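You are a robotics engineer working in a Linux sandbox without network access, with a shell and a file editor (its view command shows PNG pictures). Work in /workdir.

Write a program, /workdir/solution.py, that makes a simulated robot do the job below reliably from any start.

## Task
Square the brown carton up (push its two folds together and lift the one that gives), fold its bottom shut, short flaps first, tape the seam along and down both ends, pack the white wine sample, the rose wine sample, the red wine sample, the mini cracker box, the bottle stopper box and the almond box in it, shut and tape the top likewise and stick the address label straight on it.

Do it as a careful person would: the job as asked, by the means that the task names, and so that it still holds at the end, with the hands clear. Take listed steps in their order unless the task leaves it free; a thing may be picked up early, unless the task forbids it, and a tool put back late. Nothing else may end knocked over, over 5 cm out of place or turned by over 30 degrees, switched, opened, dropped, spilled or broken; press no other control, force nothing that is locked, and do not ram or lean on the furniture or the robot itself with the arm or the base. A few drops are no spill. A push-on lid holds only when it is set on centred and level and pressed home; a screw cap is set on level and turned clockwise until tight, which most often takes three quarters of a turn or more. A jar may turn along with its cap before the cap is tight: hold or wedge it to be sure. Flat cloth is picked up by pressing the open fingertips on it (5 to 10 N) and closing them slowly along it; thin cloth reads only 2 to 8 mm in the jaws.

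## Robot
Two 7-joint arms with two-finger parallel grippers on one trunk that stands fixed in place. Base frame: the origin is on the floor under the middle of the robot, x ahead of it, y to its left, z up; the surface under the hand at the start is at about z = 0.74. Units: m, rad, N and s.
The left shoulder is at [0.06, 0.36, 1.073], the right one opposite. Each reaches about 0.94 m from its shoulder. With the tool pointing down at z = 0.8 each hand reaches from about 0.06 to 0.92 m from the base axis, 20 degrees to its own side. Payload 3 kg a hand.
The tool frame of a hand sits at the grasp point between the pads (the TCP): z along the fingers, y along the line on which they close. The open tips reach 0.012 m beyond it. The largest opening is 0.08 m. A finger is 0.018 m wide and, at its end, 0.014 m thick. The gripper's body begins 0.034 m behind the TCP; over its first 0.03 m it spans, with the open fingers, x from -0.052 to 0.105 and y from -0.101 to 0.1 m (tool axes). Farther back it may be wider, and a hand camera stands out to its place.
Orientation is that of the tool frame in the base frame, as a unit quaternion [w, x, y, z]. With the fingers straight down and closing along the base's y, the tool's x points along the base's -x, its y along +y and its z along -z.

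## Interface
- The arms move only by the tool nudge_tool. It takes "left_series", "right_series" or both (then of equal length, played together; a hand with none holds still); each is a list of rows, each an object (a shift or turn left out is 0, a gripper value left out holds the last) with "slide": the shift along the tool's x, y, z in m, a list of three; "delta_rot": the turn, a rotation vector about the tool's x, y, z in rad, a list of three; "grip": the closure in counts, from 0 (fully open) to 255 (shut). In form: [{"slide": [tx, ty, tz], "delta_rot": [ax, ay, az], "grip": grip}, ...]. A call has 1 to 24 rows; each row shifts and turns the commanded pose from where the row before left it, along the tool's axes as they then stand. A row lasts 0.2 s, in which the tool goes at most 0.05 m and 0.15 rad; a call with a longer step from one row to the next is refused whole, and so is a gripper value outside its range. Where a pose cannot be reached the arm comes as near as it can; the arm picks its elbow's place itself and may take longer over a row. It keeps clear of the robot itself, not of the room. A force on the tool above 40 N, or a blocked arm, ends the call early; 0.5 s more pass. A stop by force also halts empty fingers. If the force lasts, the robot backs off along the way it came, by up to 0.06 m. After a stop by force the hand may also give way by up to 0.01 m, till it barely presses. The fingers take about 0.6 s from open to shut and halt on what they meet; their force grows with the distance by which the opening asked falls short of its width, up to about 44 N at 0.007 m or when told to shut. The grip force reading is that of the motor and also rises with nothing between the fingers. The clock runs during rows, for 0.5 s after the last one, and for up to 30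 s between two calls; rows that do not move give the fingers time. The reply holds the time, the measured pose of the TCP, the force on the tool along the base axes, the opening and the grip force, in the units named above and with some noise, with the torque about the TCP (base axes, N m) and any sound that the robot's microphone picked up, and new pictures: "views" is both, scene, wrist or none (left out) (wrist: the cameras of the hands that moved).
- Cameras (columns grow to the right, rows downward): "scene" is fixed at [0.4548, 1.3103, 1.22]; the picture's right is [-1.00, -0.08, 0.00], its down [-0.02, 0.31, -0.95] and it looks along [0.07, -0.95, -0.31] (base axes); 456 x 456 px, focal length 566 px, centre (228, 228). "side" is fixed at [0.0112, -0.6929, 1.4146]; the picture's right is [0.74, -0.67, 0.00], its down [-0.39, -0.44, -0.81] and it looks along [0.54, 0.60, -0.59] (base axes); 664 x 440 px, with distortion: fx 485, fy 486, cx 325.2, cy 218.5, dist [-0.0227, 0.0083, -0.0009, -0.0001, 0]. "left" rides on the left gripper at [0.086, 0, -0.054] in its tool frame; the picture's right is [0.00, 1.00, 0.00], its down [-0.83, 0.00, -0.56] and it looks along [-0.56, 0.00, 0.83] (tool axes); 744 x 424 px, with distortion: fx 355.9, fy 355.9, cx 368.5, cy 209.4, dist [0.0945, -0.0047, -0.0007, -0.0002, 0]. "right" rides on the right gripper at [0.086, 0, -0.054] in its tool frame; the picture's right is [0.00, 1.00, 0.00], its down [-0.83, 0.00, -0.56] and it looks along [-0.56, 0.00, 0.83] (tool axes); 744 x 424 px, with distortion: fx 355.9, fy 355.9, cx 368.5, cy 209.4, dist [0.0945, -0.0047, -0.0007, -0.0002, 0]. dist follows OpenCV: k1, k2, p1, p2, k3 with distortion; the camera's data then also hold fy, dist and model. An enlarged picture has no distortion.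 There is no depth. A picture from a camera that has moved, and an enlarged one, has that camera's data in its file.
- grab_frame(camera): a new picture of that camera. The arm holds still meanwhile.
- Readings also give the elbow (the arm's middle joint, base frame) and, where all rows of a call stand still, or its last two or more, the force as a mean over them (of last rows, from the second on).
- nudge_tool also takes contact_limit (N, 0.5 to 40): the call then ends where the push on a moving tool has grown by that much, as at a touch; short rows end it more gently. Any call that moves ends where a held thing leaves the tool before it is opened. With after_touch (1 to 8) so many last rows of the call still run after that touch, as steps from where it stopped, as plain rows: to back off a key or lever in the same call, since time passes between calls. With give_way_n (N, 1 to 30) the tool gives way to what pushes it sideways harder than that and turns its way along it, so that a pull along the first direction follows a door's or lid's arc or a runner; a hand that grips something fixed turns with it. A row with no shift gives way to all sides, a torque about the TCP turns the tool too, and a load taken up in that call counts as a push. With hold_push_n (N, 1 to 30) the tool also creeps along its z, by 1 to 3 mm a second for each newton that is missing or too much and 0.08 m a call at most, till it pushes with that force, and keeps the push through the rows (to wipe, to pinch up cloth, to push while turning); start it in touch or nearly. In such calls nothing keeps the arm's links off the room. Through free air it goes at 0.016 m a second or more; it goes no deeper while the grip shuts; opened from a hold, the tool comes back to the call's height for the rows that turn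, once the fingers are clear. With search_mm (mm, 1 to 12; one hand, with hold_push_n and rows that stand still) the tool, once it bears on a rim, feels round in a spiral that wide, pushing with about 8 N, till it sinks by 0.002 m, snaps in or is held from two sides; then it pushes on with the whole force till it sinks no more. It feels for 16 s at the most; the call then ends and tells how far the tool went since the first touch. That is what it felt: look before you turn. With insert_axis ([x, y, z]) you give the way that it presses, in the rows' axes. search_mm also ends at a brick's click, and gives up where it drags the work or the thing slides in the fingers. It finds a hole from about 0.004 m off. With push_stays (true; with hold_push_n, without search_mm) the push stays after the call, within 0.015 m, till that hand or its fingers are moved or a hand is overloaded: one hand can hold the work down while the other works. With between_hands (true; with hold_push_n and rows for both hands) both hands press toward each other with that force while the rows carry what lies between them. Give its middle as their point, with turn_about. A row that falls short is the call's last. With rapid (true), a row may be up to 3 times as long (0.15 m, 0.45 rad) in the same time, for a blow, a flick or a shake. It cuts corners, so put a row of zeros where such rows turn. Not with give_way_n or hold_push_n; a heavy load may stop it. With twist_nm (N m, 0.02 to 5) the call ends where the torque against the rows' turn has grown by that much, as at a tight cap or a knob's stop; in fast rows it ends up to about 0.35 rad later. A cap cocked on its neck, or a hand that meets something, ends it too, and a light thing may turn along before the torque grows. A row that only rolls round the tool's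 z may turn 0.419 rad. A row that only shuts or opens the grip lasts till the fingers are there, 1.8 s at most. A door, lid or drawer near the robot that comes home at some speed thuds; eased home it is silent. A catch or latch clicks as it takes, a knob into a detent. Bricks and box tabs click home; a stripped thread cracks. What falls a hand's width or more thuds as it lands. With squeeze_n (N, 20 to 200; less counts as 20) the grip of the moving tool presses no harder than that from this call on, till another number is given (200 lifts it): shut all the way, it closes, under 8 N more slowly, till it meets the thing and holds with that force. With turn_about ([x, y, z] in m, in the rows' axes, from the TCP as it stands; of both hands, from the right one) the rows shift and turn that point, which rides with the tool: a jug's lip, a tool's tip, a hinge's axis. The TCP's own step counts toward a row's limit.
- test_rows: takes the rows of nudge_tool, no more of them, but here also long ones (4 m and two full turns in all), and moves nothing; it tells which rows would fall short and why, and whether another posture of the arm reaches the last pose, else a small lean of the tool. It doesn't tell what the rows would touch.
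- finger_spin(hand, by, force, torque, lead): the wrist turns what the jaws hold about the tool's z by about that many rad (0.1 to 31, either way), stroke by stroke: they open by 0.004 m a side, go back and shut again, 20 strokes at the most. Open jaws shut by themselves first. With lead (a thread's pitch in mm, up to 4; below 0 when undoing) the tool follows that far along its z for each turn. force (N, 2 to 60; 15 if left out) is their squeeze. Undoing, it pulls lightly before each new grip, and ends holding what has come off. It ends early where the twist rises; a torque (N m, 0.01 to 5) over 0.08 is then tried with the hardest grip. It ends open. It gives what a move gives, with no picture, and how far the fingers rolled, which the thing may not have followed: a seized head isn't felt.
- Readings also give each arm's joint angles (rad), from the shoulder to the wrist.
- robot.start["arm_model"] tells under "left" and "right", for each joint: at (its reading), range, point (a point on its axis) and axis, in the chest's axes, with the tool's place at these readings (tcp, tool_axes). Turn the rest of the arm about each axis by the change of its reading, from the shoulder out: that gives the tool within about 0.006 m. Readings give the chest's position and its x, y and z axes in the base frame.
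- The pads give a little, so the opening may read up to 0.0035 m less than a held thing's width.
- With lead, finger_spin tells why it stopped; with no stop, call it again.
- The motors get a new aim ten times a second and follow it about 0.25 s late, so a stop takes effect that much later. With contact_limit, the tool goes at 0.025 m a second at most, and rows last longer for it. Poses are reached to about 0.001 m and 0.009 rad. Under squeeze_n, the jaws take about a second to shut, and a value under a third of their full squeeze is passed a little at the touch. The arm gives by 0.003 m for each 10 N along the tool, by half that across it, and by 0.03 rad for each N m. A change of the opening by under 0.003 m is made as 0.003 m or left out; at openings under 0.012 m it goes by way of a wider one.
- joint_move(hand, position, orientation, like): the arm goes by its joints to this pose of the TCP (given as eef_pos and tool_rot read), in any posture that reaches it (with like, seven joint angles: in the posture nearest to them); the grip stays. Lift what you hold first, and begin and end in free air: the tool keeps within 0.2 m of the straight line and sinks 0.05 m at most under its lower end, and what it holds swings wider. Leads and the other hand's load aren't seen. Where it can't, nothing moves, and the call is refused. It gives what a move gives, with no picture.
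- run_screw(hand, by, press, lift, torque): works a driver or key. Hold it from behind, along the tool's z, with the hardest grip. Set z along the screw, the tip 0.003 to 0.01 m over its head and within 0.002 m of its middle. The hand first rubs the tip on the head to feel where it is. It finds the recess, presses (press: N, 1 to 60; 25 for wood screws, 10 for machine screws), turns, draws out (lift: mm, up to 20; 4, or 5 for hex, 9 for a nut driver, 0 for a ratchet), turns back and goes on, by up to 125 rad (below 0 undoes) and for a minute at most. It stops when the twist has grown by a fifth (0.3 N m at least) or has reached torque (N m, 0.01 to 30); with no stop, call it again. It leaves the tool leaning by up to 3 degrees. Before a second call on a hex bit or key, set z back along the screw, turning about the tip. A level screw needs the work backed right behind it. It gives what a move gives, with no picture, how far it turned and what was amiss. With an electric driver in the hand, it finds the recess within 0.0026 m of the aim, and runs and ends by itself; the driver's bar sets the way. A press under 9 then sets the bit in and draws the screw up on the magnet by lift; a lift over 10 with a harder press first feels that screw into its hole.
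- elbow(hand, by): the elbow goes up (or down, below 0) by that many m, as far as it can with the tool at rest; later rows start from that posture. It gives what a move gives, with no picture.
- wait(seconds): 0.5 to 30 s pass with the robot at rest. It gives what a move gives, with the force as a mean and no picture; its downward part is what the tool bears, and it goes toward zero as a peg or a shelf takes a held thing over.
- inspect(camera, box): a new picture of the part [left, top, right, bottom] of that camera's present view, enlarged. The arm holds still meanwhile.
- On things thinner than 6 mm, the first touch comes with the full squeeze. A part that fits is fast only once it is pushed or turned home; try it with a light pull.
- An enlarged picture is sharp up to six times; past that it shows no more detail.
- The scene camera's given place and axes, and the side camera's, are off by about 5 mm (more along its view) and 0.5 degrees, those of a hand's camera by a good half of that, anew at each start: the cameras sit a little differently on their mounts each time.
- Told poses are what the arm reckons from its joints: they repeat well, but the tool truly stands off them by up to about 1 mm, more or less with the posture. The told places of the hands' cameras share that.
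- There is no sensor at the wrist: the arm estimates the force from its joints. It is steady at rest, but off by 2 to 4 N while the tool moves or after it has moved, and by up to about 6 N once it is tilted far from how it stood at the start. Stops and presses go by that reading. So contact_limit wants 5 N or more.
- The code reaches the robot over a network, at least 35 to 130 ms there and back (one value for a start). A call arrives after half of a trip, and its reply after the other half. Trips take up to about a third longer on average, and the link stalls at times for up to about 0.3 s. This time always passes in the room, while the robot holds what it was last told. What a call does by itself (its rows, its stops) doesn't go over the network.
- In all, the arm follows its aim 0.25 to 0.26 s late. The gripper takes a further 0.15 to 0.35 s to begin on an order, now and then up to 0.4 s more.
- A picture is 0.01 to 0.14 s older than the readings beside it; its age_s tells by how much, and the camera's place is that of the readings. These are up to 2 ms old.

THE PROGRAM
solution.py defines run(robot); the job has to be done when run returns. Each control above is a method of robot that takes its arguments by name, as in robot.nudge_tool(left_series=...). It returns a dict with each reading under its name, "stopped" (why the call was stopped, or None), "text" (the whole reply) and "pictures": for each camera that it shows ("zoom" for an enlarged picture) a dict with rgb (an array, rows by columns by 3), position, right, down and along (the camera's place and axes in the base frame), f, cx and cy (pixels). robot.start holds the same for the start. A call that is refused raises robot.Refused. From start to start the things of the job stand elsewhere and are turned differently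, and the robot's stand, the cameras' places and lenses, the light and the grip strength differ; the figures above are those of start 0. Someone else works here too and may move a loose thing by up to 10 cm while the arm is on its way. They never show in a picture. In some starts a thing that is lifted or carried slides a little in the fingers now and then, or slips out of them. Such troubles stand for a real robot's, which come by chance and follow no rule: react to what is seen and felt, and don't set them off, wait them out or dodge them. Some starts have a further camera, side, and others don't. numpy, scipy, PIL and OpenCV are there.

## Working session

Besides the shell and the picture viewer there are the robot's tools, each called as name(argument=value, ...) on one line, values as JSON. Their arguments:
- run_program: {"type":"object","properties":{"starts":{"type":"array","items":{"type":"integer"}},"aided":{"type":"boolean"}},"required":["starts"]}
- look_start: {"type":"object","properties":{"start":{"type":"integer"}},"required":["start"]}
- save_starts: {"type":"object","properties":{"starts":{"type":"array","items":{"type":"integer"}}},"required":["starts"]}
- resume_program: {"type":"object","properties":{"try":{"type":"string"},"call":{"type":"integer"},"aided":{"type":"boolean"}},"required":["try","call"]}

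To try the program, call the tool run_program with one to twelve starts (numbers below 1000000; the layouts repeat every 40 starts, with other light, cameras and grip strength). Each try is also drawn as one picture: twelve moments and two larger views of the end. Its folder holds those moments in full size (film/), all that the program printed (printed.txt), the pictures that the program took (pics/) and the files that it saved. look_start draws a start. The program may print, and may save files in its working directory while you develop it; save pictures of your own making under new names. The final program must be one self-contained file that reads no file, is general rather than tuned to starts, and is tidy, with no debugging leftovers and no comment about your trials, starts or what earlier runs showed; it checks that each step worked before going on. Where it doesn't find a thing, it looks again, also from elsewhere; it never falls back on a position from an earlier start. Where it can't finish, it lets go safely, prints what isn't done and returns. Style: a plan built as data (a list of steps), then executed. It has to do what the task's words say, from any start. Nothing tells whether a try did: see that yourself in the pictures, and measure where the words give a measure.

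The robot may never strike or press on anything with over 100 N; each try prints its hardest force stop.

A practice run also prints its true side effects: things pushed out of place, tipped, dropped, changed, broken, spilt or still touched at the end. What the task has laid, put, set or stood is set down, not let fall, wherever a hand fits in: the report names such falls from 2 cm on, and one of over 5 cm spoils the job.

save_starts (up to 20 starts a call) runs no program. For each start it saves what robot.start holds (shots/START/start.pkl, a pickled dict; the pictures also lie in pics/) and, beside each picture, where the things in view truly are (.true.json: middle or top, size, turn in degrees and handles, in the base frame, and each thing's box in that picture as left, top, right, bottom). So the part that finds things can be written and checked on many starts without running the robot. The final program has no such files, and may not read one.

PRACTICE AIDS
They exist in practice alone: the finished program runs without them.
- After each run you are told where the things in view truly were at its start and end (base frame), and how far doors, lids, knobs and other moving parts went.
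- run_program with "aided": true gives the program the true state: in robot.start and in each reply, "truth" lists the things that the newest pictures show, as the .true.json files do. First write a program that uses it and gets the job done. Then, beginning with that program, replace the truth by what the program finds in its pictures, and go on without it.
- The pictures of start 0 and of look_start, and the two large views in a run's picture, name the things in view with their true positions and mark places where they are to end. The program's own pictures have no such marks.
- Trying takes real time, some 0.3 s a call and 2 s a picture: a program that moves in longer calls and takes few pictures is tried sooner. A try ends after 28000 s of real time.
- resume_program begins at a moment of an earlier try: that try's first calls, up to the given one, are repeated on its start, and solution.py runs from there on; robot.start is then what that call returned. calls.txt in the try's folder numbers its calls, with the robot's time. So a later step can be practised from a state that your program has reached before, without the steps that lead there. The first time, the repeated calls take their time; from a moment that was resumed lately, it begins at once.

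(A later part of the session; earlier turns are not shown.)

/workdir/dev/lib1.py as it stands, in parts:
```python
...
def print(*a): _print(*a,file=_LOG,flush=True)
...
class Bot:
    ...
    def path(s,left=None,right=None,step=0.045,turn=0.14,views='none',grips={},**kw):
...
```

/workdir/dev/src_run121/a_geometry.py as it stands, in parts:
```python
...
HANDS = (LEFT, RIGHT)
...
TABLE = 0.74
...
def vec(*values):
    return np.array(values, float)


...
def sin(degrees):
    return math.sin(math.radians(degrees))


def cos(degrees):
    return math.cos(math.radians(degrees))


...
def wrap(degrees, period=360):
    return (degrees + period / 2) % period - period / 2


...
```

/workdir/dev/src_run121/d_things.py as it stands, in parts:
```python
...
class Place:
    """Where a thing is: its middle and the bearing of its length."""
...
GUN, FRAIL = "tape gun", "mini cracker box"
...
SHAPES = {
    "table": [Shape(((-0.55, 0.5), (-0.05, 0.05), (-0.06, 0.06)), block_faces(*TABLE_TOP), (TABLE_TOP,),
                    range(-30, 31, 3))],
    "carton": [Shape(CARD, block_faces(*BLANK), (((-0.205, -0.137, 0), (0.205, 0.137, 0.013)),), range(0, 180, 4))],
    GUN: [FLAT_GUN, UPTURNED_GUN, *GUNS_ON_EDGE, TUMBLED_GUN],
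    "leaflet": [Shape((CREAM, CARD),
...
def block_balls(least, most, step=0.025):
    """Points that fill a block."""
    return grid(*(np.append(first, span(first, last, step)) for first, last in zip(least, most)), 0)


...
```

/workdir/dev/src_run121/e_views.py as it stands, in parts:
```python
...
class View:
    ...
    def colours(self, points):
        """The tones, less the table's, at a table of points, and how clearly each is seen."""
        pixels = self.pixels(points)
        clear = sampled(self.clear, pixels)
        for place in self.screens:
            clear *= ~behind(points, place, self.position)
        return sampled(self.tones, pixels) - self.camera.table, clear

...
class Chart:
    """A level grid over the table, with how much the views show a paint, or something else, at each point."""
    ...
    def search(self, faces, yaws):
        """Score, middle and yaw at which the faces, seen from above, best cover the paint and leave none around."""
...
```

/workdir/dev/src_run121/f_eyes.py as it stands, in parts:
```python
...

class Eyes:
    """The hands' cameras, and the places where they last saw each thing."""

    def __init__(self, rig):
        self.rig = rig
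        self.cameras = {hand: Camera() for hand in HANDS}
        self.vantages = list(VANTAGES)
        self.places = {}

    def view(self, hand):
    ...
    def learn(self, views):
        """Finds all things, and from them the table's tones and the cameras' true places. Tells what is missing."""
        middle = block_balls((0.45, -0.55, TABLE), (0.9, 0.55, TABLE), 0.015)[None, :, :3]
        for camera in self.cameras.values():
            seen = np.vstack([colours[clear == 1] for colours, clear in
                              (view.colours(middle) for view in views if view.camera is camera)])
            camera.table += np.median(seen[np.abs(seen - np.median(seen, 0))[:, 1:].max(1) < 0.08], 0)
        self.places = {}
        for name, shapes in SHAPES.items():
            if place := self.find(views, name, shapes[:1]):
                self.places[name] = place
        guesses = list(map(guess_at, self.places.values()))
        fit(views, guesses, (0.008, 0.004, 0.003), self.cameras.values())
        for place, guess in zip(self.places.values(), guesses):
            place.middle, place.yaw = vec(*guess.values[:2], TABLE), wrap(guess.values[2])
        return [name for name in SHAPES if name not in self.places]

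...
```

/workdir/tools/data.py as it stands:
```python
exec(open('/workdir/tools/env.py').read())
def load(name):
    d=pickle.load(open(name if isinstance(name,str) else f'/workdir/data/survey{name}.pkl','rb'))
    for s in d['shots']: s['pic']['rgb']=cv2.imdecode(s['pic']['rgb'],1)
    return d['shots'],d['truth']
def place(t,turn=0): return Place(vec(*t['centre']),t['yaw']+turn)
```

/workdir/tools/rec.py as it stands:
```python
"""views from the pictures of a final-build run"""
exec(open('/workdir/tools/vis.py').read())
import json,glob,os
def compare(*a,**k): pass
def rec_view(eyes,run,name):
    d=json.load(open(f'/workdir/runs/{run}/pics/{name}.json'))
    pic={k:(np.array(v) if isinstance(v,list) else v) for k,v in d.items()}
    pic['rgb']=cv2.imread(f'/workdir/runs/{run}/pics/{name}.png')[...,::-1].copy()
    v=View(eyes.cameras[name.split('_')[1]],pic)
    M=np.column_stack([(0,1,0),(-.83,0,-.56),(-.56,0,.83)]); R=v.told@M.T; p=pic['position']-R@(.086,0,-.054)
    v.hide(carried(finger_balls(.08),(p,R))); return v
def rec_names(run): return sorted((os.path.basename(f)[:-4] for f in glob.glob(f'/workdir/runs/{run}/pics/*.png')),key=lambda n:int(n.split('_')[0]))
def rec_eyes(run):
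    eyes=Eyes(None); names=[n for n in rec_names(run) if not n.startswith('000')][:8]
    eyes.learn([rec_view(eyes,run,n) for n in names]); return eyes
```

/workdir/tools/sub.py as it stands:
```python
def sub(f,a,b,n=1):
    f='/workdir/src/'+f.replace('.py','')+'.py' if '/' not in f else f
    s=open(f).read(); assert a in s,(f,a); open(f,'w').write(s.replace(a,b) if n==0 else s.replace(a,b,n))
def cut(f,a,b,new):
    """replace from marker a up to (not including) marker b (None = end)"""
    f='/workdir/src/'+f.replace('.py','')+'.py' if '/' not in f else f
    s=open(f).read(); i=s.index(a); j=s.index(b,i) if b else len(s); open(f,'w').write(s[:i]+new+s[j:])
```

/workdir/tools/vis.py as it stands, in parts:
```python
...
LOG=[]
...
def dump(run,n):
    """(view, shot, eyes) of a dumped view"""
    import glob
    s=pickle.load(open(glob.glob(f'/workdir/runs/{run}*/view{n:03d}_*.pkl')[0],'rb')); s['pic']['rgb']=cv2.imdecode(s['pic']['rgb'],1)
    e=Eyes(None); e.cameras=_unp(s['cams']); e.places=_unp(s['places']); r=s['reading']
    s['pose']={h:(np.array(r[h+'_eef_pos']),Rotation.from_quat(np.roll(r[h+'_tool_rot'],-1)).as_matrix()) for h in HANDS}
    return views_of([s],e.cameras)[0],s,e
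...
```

View /workdir/view/a.png

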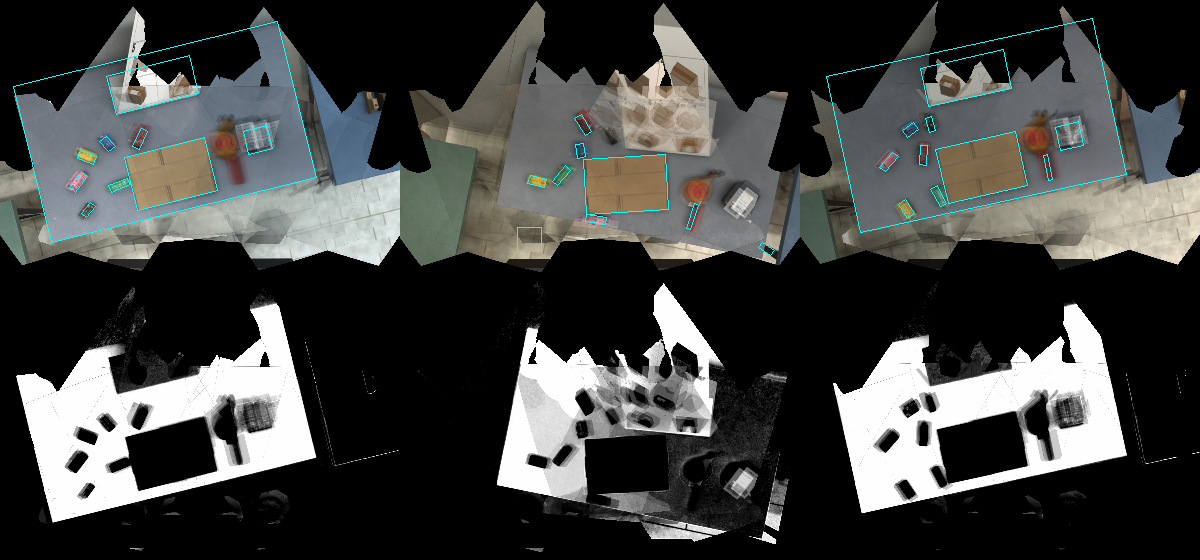

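```bash
cd /workdir && nproc; cat tools/p3.py tools/all.sh tools/lay.py; ls data | tr '\n' ' '
```

```text
2
exec(open('/workdir/tools/vis.py').read())
def chk(job,poses,pre=(),post=()):
    w=low_way(job,poses); h=job.held[1].hand; c=job.rig.comfort(h,[*pre,*w[::3],w[-1],*post])
    return '^%d'%(100*(max(p[0][2] for p in w)-TABLE))+('' if c>.2 else '(c%.2f)'%c)
def take(job,name,holds,goal):
    h=first_hold(job,name,holds,goal); job.held=h and (name,h)
    if not h: out.append('NOTAKE')
    return h
def put_at(job,place):
    name,h=job.held; now=h.pose(job.eyes.places[name])
    out.append(name[:3]+('' if h.pitch==h.roll==0 else '/%d/%d'%(h.pitch,h.roll))+'R'*(h.hand==RIGHT)+chk(job,[now,*replace(h,roll=0).onward(place,now)[::-1]])); job.eyes.places[name]=place
def drag_thing(job,name):
    cv2.imwrite('/tmp/p%d.png'%n,plot(job.eyes.places,n,[('carton',job.spot),('carton',job.flat)],k=300)); raise Trouble('DRAG '+name+' hold %s'%first_hold(job,name,MOVING_HOLDS))
def tape(j,coming):
    put_gun_away(j,lambda j:taping_stage(j.box)); g=P[GUN]; j.held=GUN,GUN_HOLD; st=taping_stage(j.box).ways[0][2]
    a=chk(j,[GUN_HOLD.pose(g),*GUN_HOLD.onward(g,ready_pose(j.box))],post=st); p=gun_parking(j,busy_room(coming(j)))
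    if not p: out.append('NOPARK'); p=g
    out.append('| G'+a+chk(j,GUN_HOLD.onward(p,ready_pose(j.box))[::-1],pre=st)+'m'*int(np.linalg.norm(p.middle-g.middle)>0)); P[GUN]=p; put_gun_away(j,coming)
for n in eval(sys.argv[1]):
    j=job_of(n); t0=time.time(); LOG.clear(); out=[]; P=j.eyes.places; j.gun_home=P[GUN]
    try:
        make_room(j); out[:0]=['%.2f %.2f %.0f'%(*l[1][0],l[1][1]) for l in LOG if 'best' in l[0]]
        b=j.box; k=0
        while k<6:
            w=[b]+drag_way(b,j.flat,j.crowding); m=len(dragging_points(w)[LEFT]); k+=1; b=w[m-1]
            if m==len(w): break
        out.append('d%d'%k)
        P['carton']=j.spot; tape(j,box_work)
        P['carton']=box_at(j.spot.middle,j.spot.yaw,UPRIGHT)
        for i in ITEMS:
            if h:=take(j,i.name,PACKING_HOLDS,packing_goal(j.box)):
                s=chk(j,[h.pose(P[i.name]),*h.onward(P[i.name],packing_goal(j.box))])
                if 'c' in s: out.append(i.name[:3]+s)
            del P[i.name]
        tape(j,label_work)
        s=label_work(j); out.append('lab %d c%.2f'%(peeling_skew(j.rig,P['label']),s.comfort(j.rig,-9)))
    except Trouble as t: out.append(t)
    print(n,'%.0fs'%(time.time()-t0),*out,flush=True)
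export OMP_NUM_THREADS=1 OPENBLAS_NUM_THREADS=1; python3 $1 "range(15)" > /tmp/o1 2>&1 & python3 $1 "range(15,30)" > /tmp/o2 2>&1; wait; cat /tmp/o1 /tmp/o2
import json,glob,numpy as np,math,cv2
def things(s):
    T={}
    for f in glob.glob(f'/workdir/shots/{s}/pics/*.true.json'):
        d=json.load(open(f)); d=d['things'] if isinstance(d,dict) else d
        for t in d: T[t['name']]=t
    return T
def rect(c,yaw,l,w,off=(0,0)):
    a=math.radians(yaw); X=np.array([math.cos(a),math.sin(a)]); Y=np.array([-X[1],X[0]]); c=np.array(c[:2])+off[0]*X+off[1]*Y
    return np.array([c+i*l/2*X+j*w/2*Y for i,j in ((1,1),(1,-1),(-1,-1),(-1,1))])
def polys(s):
    T=things(s); P={}
    for n,t in T.items():
        if n=='brown carton': P['carton']=rect(t['centre'],t['yaw'],0.41,0.275,(0.085,0))
        elif 'carton' in n: continue
        elif n=='address label': P['feeder']=rect(t['centre'],t['yaw'],0.12,0.15,(0,0.015))
        elif 'gun' in n: P['gun']=rect(t['centre'],t['yaw'],0.31,0.125)
        else: P[n]=rect(t['centre'],t['yaw'],*t['size'][:2])
    return P
if __name__=='__main__':
    ims=[]
    for s in range(30):
        im=np.full((200,300,3),255,np.uint8); f=lambda p:np.int32(np.c_[(0.75-p[:,1])*200,(1.1-p[:,0])*200])
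        for x in (0.3,0.6,0.9): cv2.line(im,(0,int((1.1-x)*200)),(300,int((1.1-x)*200)),(220,220,220))
        for y in (-.3,0,.3): cv2.line(im,(int((.75-y)*200),0),(int((.75-y)*200),200),(220,220,220))
        for n,p in polys(s).items():
            cv2.polylines(im,[f(p)],True,{'carton':(0,100,200),'gun':(0,0,255),'feeder':(0,0,0)}.get(n,(0,150,0)),1,cv2.LINE_AA)
            if n=='carton': cv2.line(im,*map(tuple,f(p)[:2].tolist()),(255,0,0),2)
        cv2.putText(im,str(s),(3,14),0,0.5,(0,0,0)); cv2.rectangle(im,(0,0),(299,199),(0,0,0)); ims.append(im)
    cv2.imwrite('/workdir/view/a.png',np.vstack([np.hstack(ims[i*5:i*5+5]) for i in range(6)]))
found0.pkl found1.pkl found10.pkl found11.pkl found12.pkl found13.pkl found14.pkl found15.pkl found16.pkl found17.pkl found18.pkl found19.pkl found2.pkl found20.pkl found21.pkl found22.pkl found23.pkl found24.pkl found25.pkl found26.pkl found27.pkl found28.pkl found29.pkl found3.pkl found4.pkl found5.pkl found6.pkl found7.pkl found8.pkl found9.pkl handle_idx.pkl survey0.pkl survey1.pkl survey10.pkl survey11.pkl survey12.pkl survey13.pkl survey14.pkl survey15.pkl survey16.pkl survey17.pkl survey18.pkl survey19.pkl survey2.pkl survey20.pkl survey21.pkl survey22.pkl survey23.pkl survey24.pkl survey25.pkl survey26.pkl survey27.pkl survey28.pkl survey29.pkl survey3.pkl survey4.pkl survey5.pkl survey6.pkl survey7.pkl survey8.pkl survey9.pkl 
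```

```bash
cd /workdir && cat src/h_square.py src/l_label.py
```

```text
# ---------------------------------------------------------------- squaring the carton up
# The flat carton's length points at the fold that gives; its bottom flaps are then on the right.

def drag_way(blank, goal, cost):
    """Places through which the flat carton goes to a goal, turning where the cost of the room it takes is least."""
    yaws = np.append(blank.yaw, span(blank.yaw, blank.yaw + wrap(goal.yaw - blank.yaw), 8))

    def way(via):
        first, last = ([a + (b - a) * share for share in span(0, 1, 0.03 / (0.001 + np.linalg.norm(b - a)))]
                       for a, b in ((blank.middle, via), (via, goal.middle)))
        stops = [(p, yaws[0]) for p in first] + [(via, yaw) for yaw in yaws[1:]] + [(p, yaws[-1]) for p in last]
        return [Place(*stop, blank.shape) for stop in stops]

    def trouble(via):
        detour = np.linalg.norm(via - blank.middle) + np.linalg.norm(via - goal.middle)
        return cost(np.vstack(list(map(place_balls, way(via))))) + 0.1 * detour

    vias = (blank.middle + goal.middle) / 2 + grid(np.linspace(-0.09, 0.09, 7), np.linspace(-0.06, 0.06, 5), 0)
    return way(min(vias, key=trouble))


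def dragging_points(way):
    """For each hand, its fingertip's points on the flat carton along as much of a way as the arms can follow."""
    def followed(along, across, first):
        points = []
        for place in way:
            angle = first + place.yaw - way[0].yaw
            pair = [place.at(along, across) + 0.115 * SIDE[hand] * heading(angle) for hand in HANDS]
            if (abs(angle - 90) > 30 or max(map(stretch, HANDS, pair)) > 0.77
                    or (np.abs(place.inner(pair)) > (0.16, 0.125, 1)).any()):
                break
            points.append(pair)
        return points

    choices = sorted(grid(np.linspace(-0.12, 0.12, 13), np.linspace(-0.1, 0.1, 11), range(62, 119, 7)),
                     key=lambda choice: math.hypot(*choice[:2]) + 0.0003 * abs(choice[2] - 90))
    points = max((followed(*choice) for choice in choices), key=len)
    if len(points) < 2:
        raise Trouble("the carton is out of reach")
    return dict(zip(HANDS, zip(*points)))


def drag_carton(job):
    """Slides and turns the flat carton, under a fingertip of each hand, to where the hands have room at its folds."""
    rig = job.rig

    def poses(part, height):
        return {hand: [(p + height * UP, leaning(SIDE[hand] * ACROSS, 5, SIDE[hand] * ACROSS))
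                       for p in points[hand][part]]
                for hand in HANDS}

    for _ in range(6):
        blank = job.eyes.locate("carton", *job.eyes.watch(Place(job.box.middle, 0), *HANDS))
        if np.linalg.norm(blank.middle - job.flat.middle) < 0.008 and abs(wrap(blank.yaw - job.flat.yaw)) < 3:
            return blank
        points = dragging_points([blank] + drag_way(blank, job.flat, job.crowding))
        rig.grip({LEFT: 0, RIGHT: 0})
        rig.follow(poses(slice(1), 0.2))
        rig.follow(poses(slice(1), 0.036), pace=0.02)
        rig.follow(poses(slice(1), 0.018), pace=0.002, pressing=True)
        rig.follow(poses(slice(1, None), 0.018), pace=0.008, pressing=True)
        rig.follow(poses(slice(-1, None), 0.26))
    raise Trouble("the carton does not slide")


def stop_pose(blank, angle=0):
    """The left hand that stops one fold, leaning back and giving way as the wall beside it rises to an angle."""
    height, lean = (np.interp(angle, [35, 60, 104], values) for values in ([0.0143, 0.0155, 0.038], [3, 8, 20]))
    along = np.interp(angle, [73, 104], [-0.22, -0.246])
    return blank.at(along, 0, height), leaning(-blank.along, lean, -blank.along)


def push_pose(blank):
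    """The right hand, ready to push at the fold that gives."""
    return blank.at(0.223, 0, 0.014), leaning(-blank.along, 5, blank.along)


def corner_pose(hinge, x, angle, press):
    """The lifting hand on the rising corner, when the wall under it stands at an angle on its hinge."""
    rotation = leaning(-x, np.interp(angle, [32, 70, 95], [5, 40, 45]), x)
    corner = hinge + (0.17 - press) * (x * cos(angle) + UP * sin(angle)) + 0.002 * UP
    return corner + rotation @ vec(0.0095, 0, np.interp(angle, [32, 60], [-0.004, 0.002])), rotation


def foot_slide(angle):
    """How far the carton's foot has slid away from the stop when its walls stand at an angle."""
    return np.interp(angle, [55, 70, 90, 104, 134], [0, 0.017, 0.018, 0.019, 0.065])


def raising_pose(hinge, x, angle):
    return corner_pose(hinge + foot_slide(angle) * x, x, angle, np.interp(angle, [105, 125], [0.004, 0.002]))


def tipping_way(tube):
    """The right hand's way to the upper bottom flap of the lying carton (three poses), and on till it hangs."""
    x, y = tube.along, tube.across
    p, rotation = tube.at(0, -0.115), aimed(y, x)
    tipped = [(p + UP * np.interp(a, [0, 20, 50, 90], [0.06, 0.14, 0.2, 0.16]) + y * 0.1 * a / 90,
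               turn(-x, a) @ rotation)
              for a in (0, 10, 20, 35, 50, 70, 90)]
    return [(p - 0.06 * y + 0.12 * UP, turn(-x, 40) @ rotation), (p - 0.05 * y, rotation), (p, rotation)] + tipped


def squaring_stage(blank):
    stop, push = moved(stop_pose(blank), -0.008 * blank.along), moved(push_pose(blank), 0.004 * blank.along)
    raising = [raising_pose(blank.at(0.015), blank.along, angle) for angle in (32, 70, 104, 120, 134)]
    return Stage([(RIGHT, 0.048, [moved(push, 0.1 * UP), push, *raising]),
                  (RIGHT, 0.048, tipping_way(Place(blank.at(-0.02, 0, 0.17), blank.yaw))),
                  (LEFT, 0.048, [stop, stop_pose(blank, 100)])],
                 [place_balls(blank)])


def come_to_folds(rig, blank, stop, push):
    wide = {LEFT: moved(stop, -0.012 * blank.along), RIGHT: moved(push, 0.007 * blank.along)}
    rig.grip({LEFT: 0.048, RIGHT: 0.048})
    rig.swing(RIGHT, (at_height(push[0], 1.035), push[1]), push, *squaring_stage(blank).ways[0][2][2:])
    rig.swing(LEFT, moved(stop, 0.28 * UP), stop)
    rig.follow({hand: [moved(wide[hand], 0.05 * UP)] for hand in HANDS})
    rig.follow({LEFT: [wide[LEFT], stop], RIGHT: [wide[RIGHT], push]}, pace=0.004)
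    for _ in range(3):  # the folds lock if the stop is a little too high
        if abs(rig.pose(LEFT)[0][2] - stop[0][2]) > 0.0008:
            rig.move(LEFT, stop)


def squeeze_folds(rig, blank):
    """Pushes the folds together and lifts the one that gives to 32 degrees. Tells where the wall under it is hinged."""
    x = blank.along
    if not rig.shift(RIGHT, -0.045 * x, pace=0.002, touch=8):
        raise Trouble("the folds were not met")
    rig.shift(RIGHT, -0.008 * x + 0.006 * UP, pace=0.002, pressing=True)
    for _ in range(3):
        rig.shift(RIGHT, -0.003 * x, pace=0.002, pressing=True)
    fold = rig.pose(RIGHT)[0], push_pose(blank)[1]
    rig.move(RIGHT, *(moved(fold, 0.17 * (x * (cos(a) - cos(5)) + UP * (sin(a) - sin(5))) - x * 0.008 * (1 - a / 34))
                      for a in span(5, 32, 3.3)), pressing=True)
    return at_height(rig.pose(LEFT)[0], TABLE + 0.003) + 0.25 * x


def raise_fold(rig, blank, hinge, angle):
    """Takes the walls from an angle well past upright, holds them there and lets them spring back to square."""
    x, angles = blank.along, span(angle, 104, 3)
    rig.follow({RIGHT: [raising_pose(hinge, x, a) for a in angles], LEFT: [stop_pose(blank, a) for a in angles]},
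               pressing=True)
    rig.shift(LEFT, -0.01 * x + 0.02 * UP, -0.1 * x + 0.15 * UP, -0.05 * x + 0.1 * UP)
    rig.move(RIGHT, *(raising_pose(hinge, x, a) for a in span(104, 134, 3)), pressing=True)
    rig.wait(3)
    rig.move(RIGHT, *(corner_pose(hinge + 0.063 * x, x, a, np.interp(a, [100, 130], [-0.003, 0]))
                      for a in span(134, 78, 3)),
             pressing=True)
    rig.shift(RIGHT, 0.05 * x + 0.05 * UP, 0.08 * UP)


def square_up(job):
    rig, eyes = job.rig, job.eyes
    tube, angle = eyes.tube(job.box) if job.squeezed else (None, 0)
    if angle < 7:
        blank = drag_carton(job)
        come_to_folds(rig, blank, stop_pose(blank), push_pose(blank))
        job.squeezed = True
        raise_fold(rig, blank, squeeze_folds(rig, blank), 32)
    elif angle < 72:
        hinge = at_height(tube.at(0.107 - 0.17 * cos(angle) - foot_slide(angle)), TABLE + 0.003)
        blank = eyes.places["carton"] = Place(at_height(hinge - 0.022 * tube.along, TABLE), tube.yaw, job.box.shape)
        corner = raising_pose(hinge, tube.along, angle)
        clear_items(job, busy_room(squaring_stage(blank)), [item.name for item in ITEMS])
        come_to_folds(rig, blank, stop_pose(blank, angle), moved(corner, 0.035 * tube.along))
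        rig.move(RIGHT, corner, pace=0.003, pressing=True)
        raise_fold(rig, blank, hinge, angle)
    job.tube, angle = eyes.tube(job.box)
    if angle < 72:
        raise Trouble("the carton does not stay open")


def stand_up(job):
    rig, spot = job.rig, job.spot
    tube, job.tube = job.tube or job.eyes.tube(job.box)[0], None
    over, before, grasp, *tipping = tipping_way(tube)
    down = spot.at(-0.01, -WIDTH / 2, 0.065), aimed(-UP, -spot.along)
    rig.grip({LEFT: OPEN, RIGHT: 0.048})
    rig.rest(LEFT)
    rig.swing(RIGHT, over, before, grasp, *tipping, down)
    rig.move(RIGHT, before)
    rig.move(RIGHT, grasp, pace=0.02)
    rig.grip({RIGHT: 0}, squeeze=200)
    try:
        if rig.width(RIGHT) < 0.0012:
            raise Trouble("the flap was not caught")
        rig.move(RIGHT, *tipping, moved(down, 0.075 * UP), moved(down, 0.015 * UP), gently=True, pace=0.03, swing=0.1)
        rig.move(RIGHT, moved(down, -0.008 * UP), pace=0.002, touch=6)
    finally:
        rig.grip({RIGHT: 0.03})
    job.eyes.places["carton"] = spot
    rig.shift(RIGHT, 0.1 * UP)


# ---------------------------------------------------------------- the label
# The right hand pinches the label's overhanging end at its right corner.

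PINCH = vec(-0.046, -0.026, 0.075)
LAYING = [(0.057, 0.16, 80), (0.045, 0.108, 80), (0.04, 0.097, 78), (0.012, 0.08, 70), (-0.014, 0.05, 65),
          (-0.026, 0.025, 60)]


def pinch_rotation(place, skew, pitch, hang):
    """The hand on a label that lies like a place; with hang, the label's far end points that much down."""
    way = heading(place.yaw + 90 - skew)
    return turn(place.across, hang) @ aimed(way * cos(pitch) - UP * sin(pitch), np.cross(UP, way))


def peeling_way(label, skew):
    """The way to the label's corner (three poses), and on till it is peeled off upward and hangs."""
    corner = PINCH - 0.00015 * abs(skew) * AHEAD

    def peeled(length, hang, pitch):
        return label.at(*corner + length * vec(1 - cos(hang), 0, sin(hang))), pinch_rotation(label, skew, pitch, hang)

    pinch = moved(peeled(0, 0, 26.5), 0.001 * UP)
    aside = moved(pinch, 0.005 * UP - 0.045 * heading(label.yaw + 90 - skew))
    top = Place(peeled(0.1, 90, 0)[0] + 0.1 * UP - np.clip(label.middle[0] - 0.55, 0, 0.05) * AHEAD, label.yaw / 2)
    return [moved(aside, 0.15 * UP), aside, pinch, peeled(0.015, 25, 20), peeled(0.034, 40, 5),
            peeled(0.06, 55, 0), peeled(0.115, 65, 0), (top.middle, pinch_rotation(top, skew, 0, 90))]


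def peeling_skew(rig, label):
    return max((0, 20, -15, 35), key=lambda skew: min(rig.comfort(RIGHT, peeling_way(label, skew)), 0.2))


def laying_way(box, skew):
    """The way that sets the hanging label's far end on the right long flap and rolls it down toward the robot."""
    return [(box.at(along, PINCH[1] - FLAP / 2, up + 0.002), pinch_rotation(box, skew, 0, hang))
            for along, up, hang in LAYING]


def pinning_pose(box, up):
    """The left hand with its fingertips on the laid label's far end, or some way above it."""
    rotation = leaning(box.across, 15, box.across)
    return box.at(0.038, -0.038, up + 0.002) - TIP * rotation[:, 2], rotation


def laying_stage(box):
    way = laying_way(box, 0)
    return Stage([(RIGHT, 0.02, [way[0], way[-1], moved(way[-1], -0.03 * box.across)])])


def label_work(job):
    label = job.eyes.places["label"]
    return Stage([(RIGHT, 0.03, peeling_way(label, peeling_skew(job.rig, label))), *laying_stage(job.box).ways])


def peel_label(job):
    rig, eyes = job.rig, job.eyes
    rig.grip({RIGHT: 0.027})
    rig.swing(RIGHT, (eyes.places["label"].at(up=0.28) - 0.06 * AHEAD, aimed(-UP, -AHEAD)))
    label = eyes.locate("label", eyes.view(RIGHT))
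    skew = peeling_skew(rig, label)
    _, aside, pinch, *peeling, hanging = way = peeling_way(label, skew)
    rig.swing(RIGHT, *way, *laying_way(job.box, skew)[::5])
    rig.move(RIGHT, aside, gently=True)
    rig.move(RIGHT, pinch, pace=0.01)
    rig.grip({RIGHT: 0.012})
    rig.move(RIGHT, *peeling[:2], pace=0.004)
    rig.grip({RIGHT: 0}, squeeze=200)
    rig.move(RIGHT, *peeling[2:], pace=0.006)
    job.pinch = skew
    rig.move(RIGHT, hanging, gently=True, pace=0.02)


def lay_label(job):
    """The left hand pins the label to the box while the right one comes off its glue."""
    rig, box = job.rig, job.box
    way = laying_way(box, job.pinch)
    rig.grip({LEFT: 0.008})
    rig.move(RIGHT, *way[:2], gently=True, pace=0.02)
    rig.move(RIGHT, *way[2:], pace=0.004)
    rig.move(LEFT, pinning_pose(box, 0.1), pinning_pose(box, 0.02))
    rig.move(LEFT, pinning_pose(box, 0), pace=0.003, pressing=True)
    rig.grip({RIGHT: 0.02})
    job.pinch = None
    rig.shift(RIGHT, -0.03 * box.across, pace=0.004)
    rig.shift(RIGHT, -0.04 * box.across + 0.2 * UP)
    rig.move(LEFT, pinning_pose(box, 0.1), watch_pose(LEFT, box))


def stick_label(job):
    job.eyes.box(HANDS, SHUT)
    if job.eyes.stuck_label():
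        return
    if job.pinch is None:
        peel_label(job)
    lay_label(job)
    if not job.eyes.stuck_label():
        raise Trouble("the label is not on the box")


def press_label(job):
    """Dabs the whole label down with the fingertips."""
    rig, box = job.rig, job.box

    def seen():
        label = job.eyes.stuck_label()
        if not label:
            raise Trouble("the label is not on the box")
        return Place(at_height(label.middle, UPRIGHT), box.yaw + wrap(label.yaw - box.yaw, 180))

    def dab(along, up):
        return laid.at(along, 0, TIP + up), aimed(-UP, -laid.along)

    laid = seen()
    rig.swing(RIGHT, dab(0.046, 0.18), dab(0.046, 0), dab(-0.046, 0))
    for opening in (0.008, 0.042):
        rig.grip({RIGHT: opening})
        rig.move(RIGHT, dab(0.046, 0.03))
        rig.move(RIGHT, *(dab(along, up) for along in np.linspace(0.046, -0.046, 5)
                          for up in (0.016, 0.008, 0.004, 0.002, 0, 0, 0.016)), pressing=True)
    rig.rise(RIGHT, FREE)
    skew = seen().yaw - box.yaw
    log('    label skew %.1f' % skew); label_report(box)  # dev
    if abs(skew) > 10:
        raise Trouble(f"the label is {abs(skew):.0f} degrees askew")
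```

```bash
cd /workdir && sed -n '40,80p' tools/vis.py; cat > /tmp/g4.py <<'EOF'
exec(open('/workdir/tools/rec.py').read())
middle = block_balls((0.45, -0.55, TABLE), (0.9, 0.55, TABLE), 0.015)[None, :, :3]
def report(tag,V):
    o=[]
    for h in HANDS:
        seen=np.vstack([c[k==1] for c,k in (v.colours(middle) for v in V[h])])
        old=np.median(seen[np.abs(seen - np.median(seen, 0))[:, 1:].max(1) < 0.08], 0)
        new=np.median(seen[np.abs(seen - np.percentile(seen,20, 0))[:, 1:].max(1) < 0.05], 0)
        share=(np.abs(seen-new)[:,1:].max(1)<.04).mean(); below=((seen-new)[:,1:].min(1)<-.04).mean()
        o.append('%s sh%.2f b%.2f'%(np.round((new-old)*1000).astype(int),share,below))
    print(tag,*o)
for d in sorted(glob.glob('/workdir/runs/1[012][19]_start*')):
    run=os.path.basename(d)
    if run[:3] not in('109','119','121'): continue
    e=Eyes(None); N=[n for n in rec_names(run) if not n.startswith('000')][:8]
    report(run[9:],{h:[rec_view(e,run,n) for n in N if h in n] for h in HANDS})
EOF
python3 /tmp/g4.py
```

```text
    return T
def found(n):
    P,C=pickle.load(open(f'/workdir/data/found{n}.pkl','rb')); e=Eyes(None)
    e.places={k:Place(m,y,SHAPES[k][0]) for k,(m,y) in P.items()}; e.cameras={h:Camera(*c) for h,c in C.items()}; return e
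def plot(places,title='',extra=(),balls=None,k=260):
    im=np.full((int(1.0*k),int(1.6*k),3),255,np.uint8); f=lambda p:np.int32(np.c_[(0.8-p[:,1])*k,(1.2-p[:,0])*k])
    for x in (0.3,0.6,0.9): cv2.polylines(im,[f(np.array([[x,-1],[x,1]]))],False,(225,225,225))
    for y in (-.6,-.3,0,.3,.6): cv2.polylines(im,[f(np.array([[0,y],[2,y]]))],False,(225,225,225))
    for n,p in list(places.items())+list(extra):
        for b in p.shape.blocks: cv2.polylines(im,[f(p.outer(block_faces(*b)[0]))],True,{'carton':(200,100,0),'tape gun':(255,0,0),'label':(0,0,0),'table':(120,120,120),'leaflet':(150,150,150)}.get(n,(0,150,0)),1,cv2.LINE_AA)
        if n=='carton': cv2.polylines(im,[f(np.array([p.at(.2,-.13),p.at(.2,.13)]))],False,(0,0,255),2)
    cv2.putText(im,str(title),(3,14),0,0.5,(0,0,0)); return im
class _R: start=start(0)
def job_of(n):
    j=Job(_R); j.eyes=found(n); j.eyes.rig=j.rig; return j
def _unp(o):
    if not isinstance(o, dict): return o
    if '__cam' in o: return Camera(*o['__cam'])
    if '__place' in o:
        m, y, s = o['__place']; return box_at(m, y, m[2]) if s == 'box' else Place(m, y, s and SHAPES[s[0]][s[1]])
    return {k: _unp(v) for k, v in o.items()}
def dump(run,n):
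    """(view, shot, eyes) of a dumped view"""
    import glob
    s=pickle.load(open(glob.glob(f'/workdir/runs/{run}*/view{n:03d}_*.pkl')[0],'rb')); s['pic']['rgb']=cv2.imdecode(s['pic']['rgb'],1)
    e=Eyes(None); e.cameras=_unp(s['cams']); e.places=_unp(s['places']); r=s['reading']
    s['pose']={h:(np.array(r[h+'_eef_pos']),Rotation.from_quat(np.roll(r[h+'_tool_rot'],-1)).as_matrix()) for h in HANDS}
    return views_of([s],e.cameras)[0],s,e
def job_at(run,state):
    st=pickle.load(open(f'/workdir/runs/{run}/state_{state}.pkl','rb')); j=job_of(3); j.eyes.places=_unp(st['eyes'])['places']
    vars(j).update({k:v for k,v in _unp(st['job']).items() if k!='held'}); return j
201 [1 0 0] sh0.81 b0.04 [2 0 0] sh0.68 b0.01
202 [2 0 0] sh0.63 b0.06 [-1  0 -1] sh0.60 b0.02
205 [3 0 0] sh0.55 b0.05 [-4 -1 -1] sh0.55 b0.02
206 [-2 -1  0] sh0.71 b0.05 [-13  -2  -2] sh0.50 b0.02
210 [2 0 0] sh0.55 b0.05 [-2  0 -1] sh0.73 b0.01
213 [1 0 0] sh0.74 b0.06 [1 0 0] sh0.72 b0.01
215 [2 0 0] sh0.58 b0.04 [-4 -1 -1] sh0.57 b0.01
216 [-2 -2 -2] sh0.69 b0.03 [-5 -2 -2] sh0.64 b0.04
218 [-1  0  0] sh0.64 b0.05 [-5 -1 -1] sh0.57 b0.02
219 [-1  0  0] sh0.58 b0.04 [-5 -1 -1] sh0.55 b0.03
222 [-1  0  0] sh0.60 b0.04 [-3 -1  0] sh0.69 b0.02
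228 [4 0 0] sh0.66 b0.05 [-7 -1 -1] sh0.54 b0.03
243 [3 0 0] sh0.57 b0.04 [-4 -1  0] sh0.70 b0.03
244 [2 0 0] sh0.66 b0.06 [-3 -1 -1] sh0.57 b0.02
245 [2 0 0] sh0.55 b0.06 [-11  -1  -1] sh0.56 b0.03
247 [-1  0  0] sh0.69 b0.05 [-2  0  0] sh0.58 b0.02
248 [-5 -1 -1] sh0.56 b0.02 [-3  0 -1] sh0.70 b0.02
249 [-5 -1 -1] sh0.51 b0.02 [-5 -1 -2] sh0.70 b0.00
251 [-6 -1 -1] sh0.57 b0.04 [-4 -1 -1] sh0.61 b0.01
252 [ 9  0 -1] sh0.60 b0.14 [-12   2  -5] sh0.45 b0.06
254 [ 1 -1  0] sh0.48 b0.02 [-3 -1  0] sh0.65 b0.02
257 [3 0 0] sh0.59 b0.04 [ 1  0 -1] sh0.65 b0.01
260 [1 0 0] sh0.65 b0.06 [0 0 0] sh0.57 b0.01
265 [1 0 0] sh0.68 b0.05 [1 0 0] sh0.51 b0.02
30 [-22  -4  -4] sh0.46 b0.01 [-11  -1  -1] sh0.64 b0.02
31 [2 0 0] sh0.67 b0.05 [-5 -1 -1] sh0.56 b0.03
32 [-9 -1 -1] sh0.49 b0.05 [-5 -1 -1] sh0.67 b0.02
33 [1 0 0] sh0.51 b0.04 [-8 -1 -1] sh0.50 b0.02
34 [0 0 0] sh0.67 b0.03 [-5 -1 -1] sh0.63 b0.02
35 [ 2  0 -1] sh0.63 b0.05 [-424  -37  -77] sh0.33 b0.02
36 [1 0 0] sh0.54 b0.05 [-4 -1 -1] sh0.70 b0.03
37 [1 0 0] sh0.53 b0.05 [-7 -2 -1] sh0.48 b0.01
38 [1 0 0] sh0.57 b0.03 [0 0 0] sh0.71 b0.02
39 [ 0 -1 -1] sh0.75 b0.03 [-1 -1  0] sh0.53 b0.02
```

```bash
cd /workdir && cat > /tmp/s.py <<'EOF'
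exec(open('tools/sub.py').read())
sub('f_eyes','''        middle = block_balls((0.45, -0.55, TABLE), (0.9, 0.55, TABLE), 0.015)[None, :, :3]
        for camera in self.cameras.values():
            seen = np.vstack([colours[clear == 1] for colours, clear in
                              (view.colours(middle) for view in views if view.camera is camera)])
            camera.table += np.median(seen[np.abs(seen - np.median(seen, 0))[:, 1:].max(1) < 0.08], 0)
''','''        for camera in self.cameras.values():
            camera.table += table_tones([view for view in views if view.camera is camera])
''')
sub('f_eyes','''class Eyes:''','''def table_tones(views):
    """Of the cooler tones that are common before the robot, those that best fill a table top."""
    middle, shape = block_balls((0.45, -0.55, TABLE), (0.9, 0.55, TABLE), 0.015)[None, :, :3], SHAPES["table"][0]
    seen = np.vstack([colours[clear == 1] for colours, clear in (view.colours(middle) for view in views)])
    groups = [seen[np.abs(seen - hue)[:, 1:].max(1) < 0.05] for hue in np.percentile(seen, (8, 15, 25, 40), 0)]

    def filling(common):
        return Chart(views, shape.paint + common[:, None], TABLE, 0.02).search(shape.faces, shape.yaws)[0]

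    return max((np.median(group, 0) for group in groups if len(group)), key=filling)


class Eyes:''')
EOF
python3 /tmp/s.py; cat > /tmp/g5.py <<'EOF'
exec(open('/workdir/tools/rec.py').read())
middle = block_balls((0.45, -0.55, TABLE), (0.9, 0.55, TABLE), 0.015)[None, :, :3]
runs=[os.path.basename(d) for d in sorted(glob.glob('/workdir/runs/1[012][19]_start*')) if os.path.basename(d)[:3] in('109','119','121')]
for run in runs[int(sys.argv[1])::2]:
    e=Eyes(None); N=[n for n in rec_names(run) if not n.startswith('000')][:8]; V=[rec_view(e,run,n) for n in N]; old={}
    for h in HANDS:
        seen=np.vstack([c[k==1] for c,k in (v.colours(middle) for v in V if v.camera is e.cameras[h])])
        old[h]=np.median(seen[np.abs(seen - np.median(seen, 0))[:, 1:].max(1) < 0.08], 0)
    LOG.clear(); miss=e.learn(V); s=int(run[9:]); P=e.places
    print(s,np.round(np.abs([e.cameras[h].table-old[h] for h in HANDS]).max(0)*1000).astype(int),miss,' '.join(l[1][:3]+l[2].replace('0.','').replace(' ','/') for l in LOG if 'find' in l[0]))
    if 30<=s<40:
        if GUN not in P: P[GUN]=Place(vec(*[l[4] for l in LOG if l[1]==GUN][0][:2],TABLE),wrap([l[4] for l in LOG if l[1]==GUN][0][2]))
        pickle.dump(({k:(v.middle,v.yaw) for k,v in P.items()},{h:(c.error,c.table) for h,c in e.cameras.items()}),open(f'/workdir/data/found{s}.pkl','wb'))
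EOF
export OMP_NUM_THREADS=1 OPENBLAS_NUM_THREADS=1; python3 /tmp/g5.py 0 > /tmp/o1 2>&1 & python3 /tmp/g5.py 1 > /tmp/o2 2>&1; wait; sort -n /tmp/o1 /tmp/o2
python3 - <<'EOF'
import pickle,numpy as np,math
np.set_printoptions(precision=2,suppress=True)
for n in range(40):
    P,C=pickle.load(open(f'/workdir/data/found{n}.pkl','rb')); m,y=P['table']; a=math.radians(y); R=np.array([[math.cos(a),-math.sin(a)],[math.sin(a),math.cos(a)]])
    f=lambda k:'%s %.2f %.2f %.0f'%(k[:3],*((P[k][0]-m)[:2]@R),P[k][1]-y)
    print(n,'edge %.3f side %.2f yaw %.0f |'%(*(m[:2]@R-(.4,0)),y),f('leaflet'),'|',f('label'),'|',f('tape gun'))
EOF
```

```text
30 [22  4  4] [] tab30/95 car89/92 tap66/92 lea47/84 lab81/93 min45/44 whi58/1.00 red47/94 ros69/96 alm70/1.00 bot70/92
31 [5 1 1] [] tab36/95 car90/93 tap67/79 lea50/90 lab77/81 min32/48 whi61/91 red58/79 ros69/97 alm72/1.00 bot62/83
32 [10  1  1] [] tab29/87 car90/93 tap71/99 lea41/80 lab78/98 min47/65 whi60/91 red58/87 ros74/1.00 alm80/99 bot70/89
33 [9 1 1] ['tape gun'] tab31/99 car89/80 tap60/58 lea36/75 lab73/61 min82/84 whi73/83 red56/83 ros61/98 alm71/97 bot66/83
34 [5 1 1] [] tab42/98 car90/93 tap69/94 lea45/79 lab79/1.00 min76/92 whi51/94 red53/82 ros74/76 alm70/85 bot74/78
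35 [424  38  77] [] tab29/93 car90/92 tap73/93 lea38/71 lab77/98 min82/92 whi59/88 red51/91 ros42/55 alm59/82 bot49/67
36 [1 1 2] [] tab37/89 car88/95 tap69/93 lea47/88 lab73/85 min54/69 whi67/95 red52/90 ros59/95 alm58/96 bot78/98
37 [3 2 1] [] tab35/1.00 car90/93 tap65/97 lea27/92 lab84/99 min59/65 whi64/82 red59/75 ros62/74 alm62/90 bot58/58
38 [2 0 0] [] tab42/99 car90/99 tap69/99 lea52/94 lab77/98 min76/73 whi55/88 red57/96 ros74/96 alm65/1.00 bot70/78
39 [0 1 1] [] tab38/96 car90/87 tap76/99 lea57/82 lab85/1.00 min40/60 whi50/74 red36/71 ros68/85 alm67/77 bot53/62
201 [2 0 0] [] tab43/95 car89/98 tap74/1.00 lea51/1.00 lab74/1.00 min81/80 whi54/91 red54/89 ros69/94 alm71/96 bot51/70
202 [1 0 0] [] tab41/1.00 car90/85 tap68/79 lea50/87 lab74/73 min75/84 whi61/90 red53/78 ros70/95 alm62/97 bot56/87
205 [5 1 1] [] tab38/99 car90/93 tap68/92 lea38/83 lab81/1.00 min74/97 whi72/1.00 red48/89 ros71/1.00 alm76/1.00 bot60/89
206 [12  2  2] [] tab35/96 car83/94 tap73/95 lea44/74 lab78/97 min73/82 whi63/84 red54/84 ros65/93 alm60/82 bot69/91
210 [2 0 1] [] tab36/95 car89/92 tap64/93 lea50/78 lab76/89 min80/96 whi67/95 red51/90 ros70/91 alm68/89 bot76/99
213 [1 0 0] [] tab41/83 car86/92 tap73/98 lea46/99 lab75/1.00 min60/67 whi79/99 red63/93 ros73/97 alm70/95 bot56/82
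215 [5 1 1] [] tab40/1.00 car88/92 tap67/91 lea37/87 lab80/91 min80/88 whi65/78 red61/91 ros62/90 alm58/80 bot62/90
216 [4 2 2] [] tab37/95 car90/88 tap75/99 lea51/86 lab74/94 min56/59 whi61/73 red63/92 ros64/83 alm74/93 bot55/69
218 [5 1 1] [] tab41/96 car88/81 tap75/96 lea54/84 lab81/99 min68/59 whi66/89 red58/75 ros62/90 alm60/87 bot64/63
219 [3 1 1] [] tab39/97 car90/90 tap66/91 lea47/67 lab76/95 min75/90 whi50/88 red53/82 ros80/98 alm63/89 bot69/69
222 [4 1 1] [] tab39/95 car86/86 tap66/88 lea45/76 lab81/88 min66/75 whi63/75 red52/68 ros71/81 alm76/80 bot70/77
228 [7 1 1] [] tab36/93 car89/88 tap72/99 lea46/72 lab83/99 min74/76 whi64/82 red57/89 ros65/75 alm61/81 bot52/63
243 [5 1 1] [] tab37/93 car88/84 tap64/75 lea47/94 lab75/70 min80/90 whi73/95 red58/82 ros71/98 alm65/92 bot72/82
244 [2 1 1] [] tab40/1.00 car90/96 tap71/98 lea56/91 lab81/99 min44/54 whi65/92 red58/83 ros76/88 alm65/91 bot62/92
245 [17  1  1] [] tab27/88 car89/93 tap68/99 lea40/85 lab81/1.00 min75/95 whi72/98 red48/88 ros74/95 alm76/88 bot64/84
247 [1 0 0] [] tab41/98 car91/93 tap71/98 lea52/91 lab74/99 min81/84 whi67/93 red57/85 ros61/82 alm68/90 bot44/60
248 [6 1 1] [] tab39/97 car88/82 tap65/83 lea52/76 lab72/70 min61/67 whi66/76 red54/93 ros64/60 alm70/93 bot66/77
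249 [7 1 1] [] tab40/97 car90/91 tap66/92 lea47/88 lab81/98 min75/81 whi62/86 red60/88 ros73/86 alm73/98 bot62/74
251 [6 2 1] [] tab39/98 car88/84 tap69/98 lea53/85 lab80/99 min83/62 whi62/85 red53/82 ros60/67 alm69/79 bot69/74
252 [60  6 11] [] tab30/91 car86/81 tap74/79 lea43/78 lab73/75 min41/54 whi58/87 red41/68 ros71/75 alm70/81 bot48/60
254 [2 1 0] [] tab33/98 car91/97 tap61/95 lea47/94 lab80/1.00 min81/92 whi71/1.00 red54/89 ros62/94 alm61/84 bot67/96
257 [2 1 1] [] tab42/1.00 car91/98 tap73/99 lea48/96 lab78/1.00 min80/82 whi63/83 red52/91 ros62/99 alm75/98 bot73/88
260 [1 0 0] [] tab36/92 car87/97 tap73/99 lea50/96 lab78/98 min77/99 whi64/98 red49/94 ros81/1.00 alm63/98 bot71/91
265 [2 0 0] [] tab36/98 car87/78 tap74/88 lea45/83 lab78/92 min77/87 whi66/78 red52/73 ros69/71 alm60/89 bot57/78
0 edge 0.361 side 0.06 yaw -5 | lea 0.15 0.04 -6 | lab -0.29 -0.48 32 | tap -0.19 -0.27 11
1 edge 0.336 side -0.09 yaw -3 | lea 0.19 0.01 -2 | lab -0.12 -0.49 6 | tap -0.07 -0.25 23
2 edge 0.386 side 0.04 yaw -6 | lea 0.13 -0.05 12 | lab -0.23 -0.43 -2 | tap -0.18 -0.27 -0
3 edge 0.398 side 0.04 yaw 5 | lea 0.15 0.00 0 | lab -0.18 -0.44 -0 | tap -0.19 -0.28 -0
4 edge 0.402 side -0.09 yaw 3 | lea 0.11 0.08 -2 | lab -0.06 -0.45 -12 | tap -0.12 -0.26 -8
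5 edge 0.433 side -0.08 yaw 11 | lea 0.17 0.10 -7 | lab -0.17 -0.48 -16 | tap -0.12 -0.25 4
6 edge 0.313 side 0.05 yaw -15 | lea 0.11 -0.05 6 | lab -0.06 -0.43 -22 | tap -0.11 -0.25 9
7 edge 0.369 side -0.06 yaw -5 | lea 0.12 0.07 3 | lab -0.18 -0.47 5 | tap -0.16 -0.29 2
8 edge 0.354 side 0.00 yaw 8 | lea 0.11 -0.06 -4 | lab -0.28 -0.46 20 | tap -0.11 -0.24 -9
9 edge 0.345 side -0.02 yaw 13 | lea 0.13 -0.11 4 | lab -0.08 -0.46 -5 | tap -0.16 -0.29 -6
10 edge 0.325 side 0.21 yaw -14 | lea 0.14 0.08 2 | lab -0.20 -0.46 3 | tap -0.17 -0.28 -6
11 edge 0.376 side -0.07 yaw 4 | lea 0.10 0.11 -1 | lab -0.15 -0.48 -3 | tap -0.13 -0.25 -11
12 edge 0.353 side -0.08 yaw 2 | lea 0.18 -0.00 -0 | lab -0.17 -0.49 34 | tap -0.14 -0.28 -13
13 edge 0.357 side 0.03 yaw -13 | lea 0.17 0.05 6 | lab -0.13 -0.47 -11 | tap -0.06 -0.22 -2
14 edge 0.425 side 0.08 yaw 9 | lea 0.16 0.07 -10 | lab -0.15 -0.44 5 | tap -0.12 -0.22 -16
15 edge 0.434 side -0.08 yaw 8 | lea 0.15 0.00 0 | lab -0.17 -0.44 0 | tap -0.19 -0.28 0
16 edge 0.314 side -0.02 yaw 2 | lea 0.14 0.00 0 | lab -0.18 -0.44 -0 | tap -0.19 -0.28 -0
17 edge 0.404 side -0.03 yaw 5 | lea 0.15 0.00 0 | lab -0.18 -0.44 -0 | tap -0.19 -0.28 0
18 edge 0.394 side 0.00 yaw -8 | lea 0.08 0.09 -4 | lab -0.07 -0.48 -10 | tap -0.09 -0.29 -3
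19 edge 0.321 side 0.03 yaw -2 | lea 0.09 -0.06 -18 | lab -0.10 -0.45 -22 | tap -0.19 -0.25 -3
20 edge 0.396 side -0.04 yaw -11 | lea 0.12 0.06 3 | lab -0.18 -0.45 11 | tap -0.11 -0.20 10
21 edge 0.459 side 0.03 yaw 2 | lea 0.13 -0.05 -13 | lab -0.19 -0.46 -2 | tap -0.12 -0.28 8
22 edge 0.346 side 0.01 yaw 8 | lea 0.09 0.02 -11 | lab -0.14 -0.45 3 | tap -0.14 -0.26 10
23 edge 0.314 side -0.04 yaw 9 | lea 0.15 0.03 -3 | lab -0.23 -0.47 20 | tap -0.12 -0.28 -8
24 edge 0.382 side 0.04 yaw 15 | lea 0.12 -0.09 -1 | lab -0.29 -0.43 -21 | tap -0.18 -0.25 -3
25 edge 0.422 side -0.10 yaw -7 | lea 0.15 -0.00 -0 | lab -0.18 -0.44 -0 | tap -0.19 -0.28 -0
26 edge 0.433 side -0.08 yaw 10 | lea 0.05 0.02 1 | lab -0.19 -0.49 17 | tap -0.17 -0.31 4
27 edge 0.396 side 0.04 yaw -14 | lea 0.15 -0.00 -0 | lab -0.18 -0.44 -0 | tap -0.19 -0.28 -0
28 edge 0.354 side 0.00 yaw -3 | lea 0.15 -0.04 -8 | lab -0.08 -0.46 5 | tap -0.06 -0.28 -15
29 edge 0.421 side -0.01 yaw 14 | lea 0.15 -0.06 7 | lab -0.16 -0.46 -28 | tap -0.07 -0.23 -15
30 edge 0.338 side 0.08 yaw 11 | lea 0.08 -0.07 -8 | lab -0.12 -0.43 -17 | tap -0.19 -0.26 7
31 edge 0.391 side -0.11 yaw 7 | lea 0.15 0.00 -0 | lab -0.18 -0.44 -0 | tap -0.19 -0.28 0
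32 edge 0.361 side 0.08 yaw -3 | lea 0.07 -0.09 -2 | lab -0.18 -0.49 2 | tap -0.18 -0.23 12
33 edge 0.457 side -0.03 yaw 14 | lea 0.15 0.00 0 | lab -0.17 -0.44 0 | tap -0.18 -0.28 -0
34 edge 0.358 side -0.08 yaw 13 | lea 0.16 -0.03 4 | lab -0.17 -0.46 -19 | tap -0.14 -0.28 5
35 edge 0.364 side -0.07 yaw -11 | lea 0.03 -0.11 6 | lab -0.16 -0.48 -26 | tap -0.18 -0.29 -6
36 edge 0.394 side 0.06 yaw -6 | lea 0.13 -0.11 18 | lab -0.27 -0.46 16 | tap -0.13 -0.25 -14
37 edge 0.476 side -0.07 yaw 12 | lea 0.15 0.00 0 | lab -0.18 -0.44 -0 | tap -0.19 -0.28 0
38 edge 0.391 side 0.10 yaw -1 | lea 0.15 -0.00 -0 | lab -0.18 -0.44 -0 | tap -0.19 -0.28 -0
39 edge 0.306 side -0.23 yaw 12 | lea 0.15 0.07 -9 | lab -0.08 -0.46 -32 | tap -0.16 -0.27 -14
```

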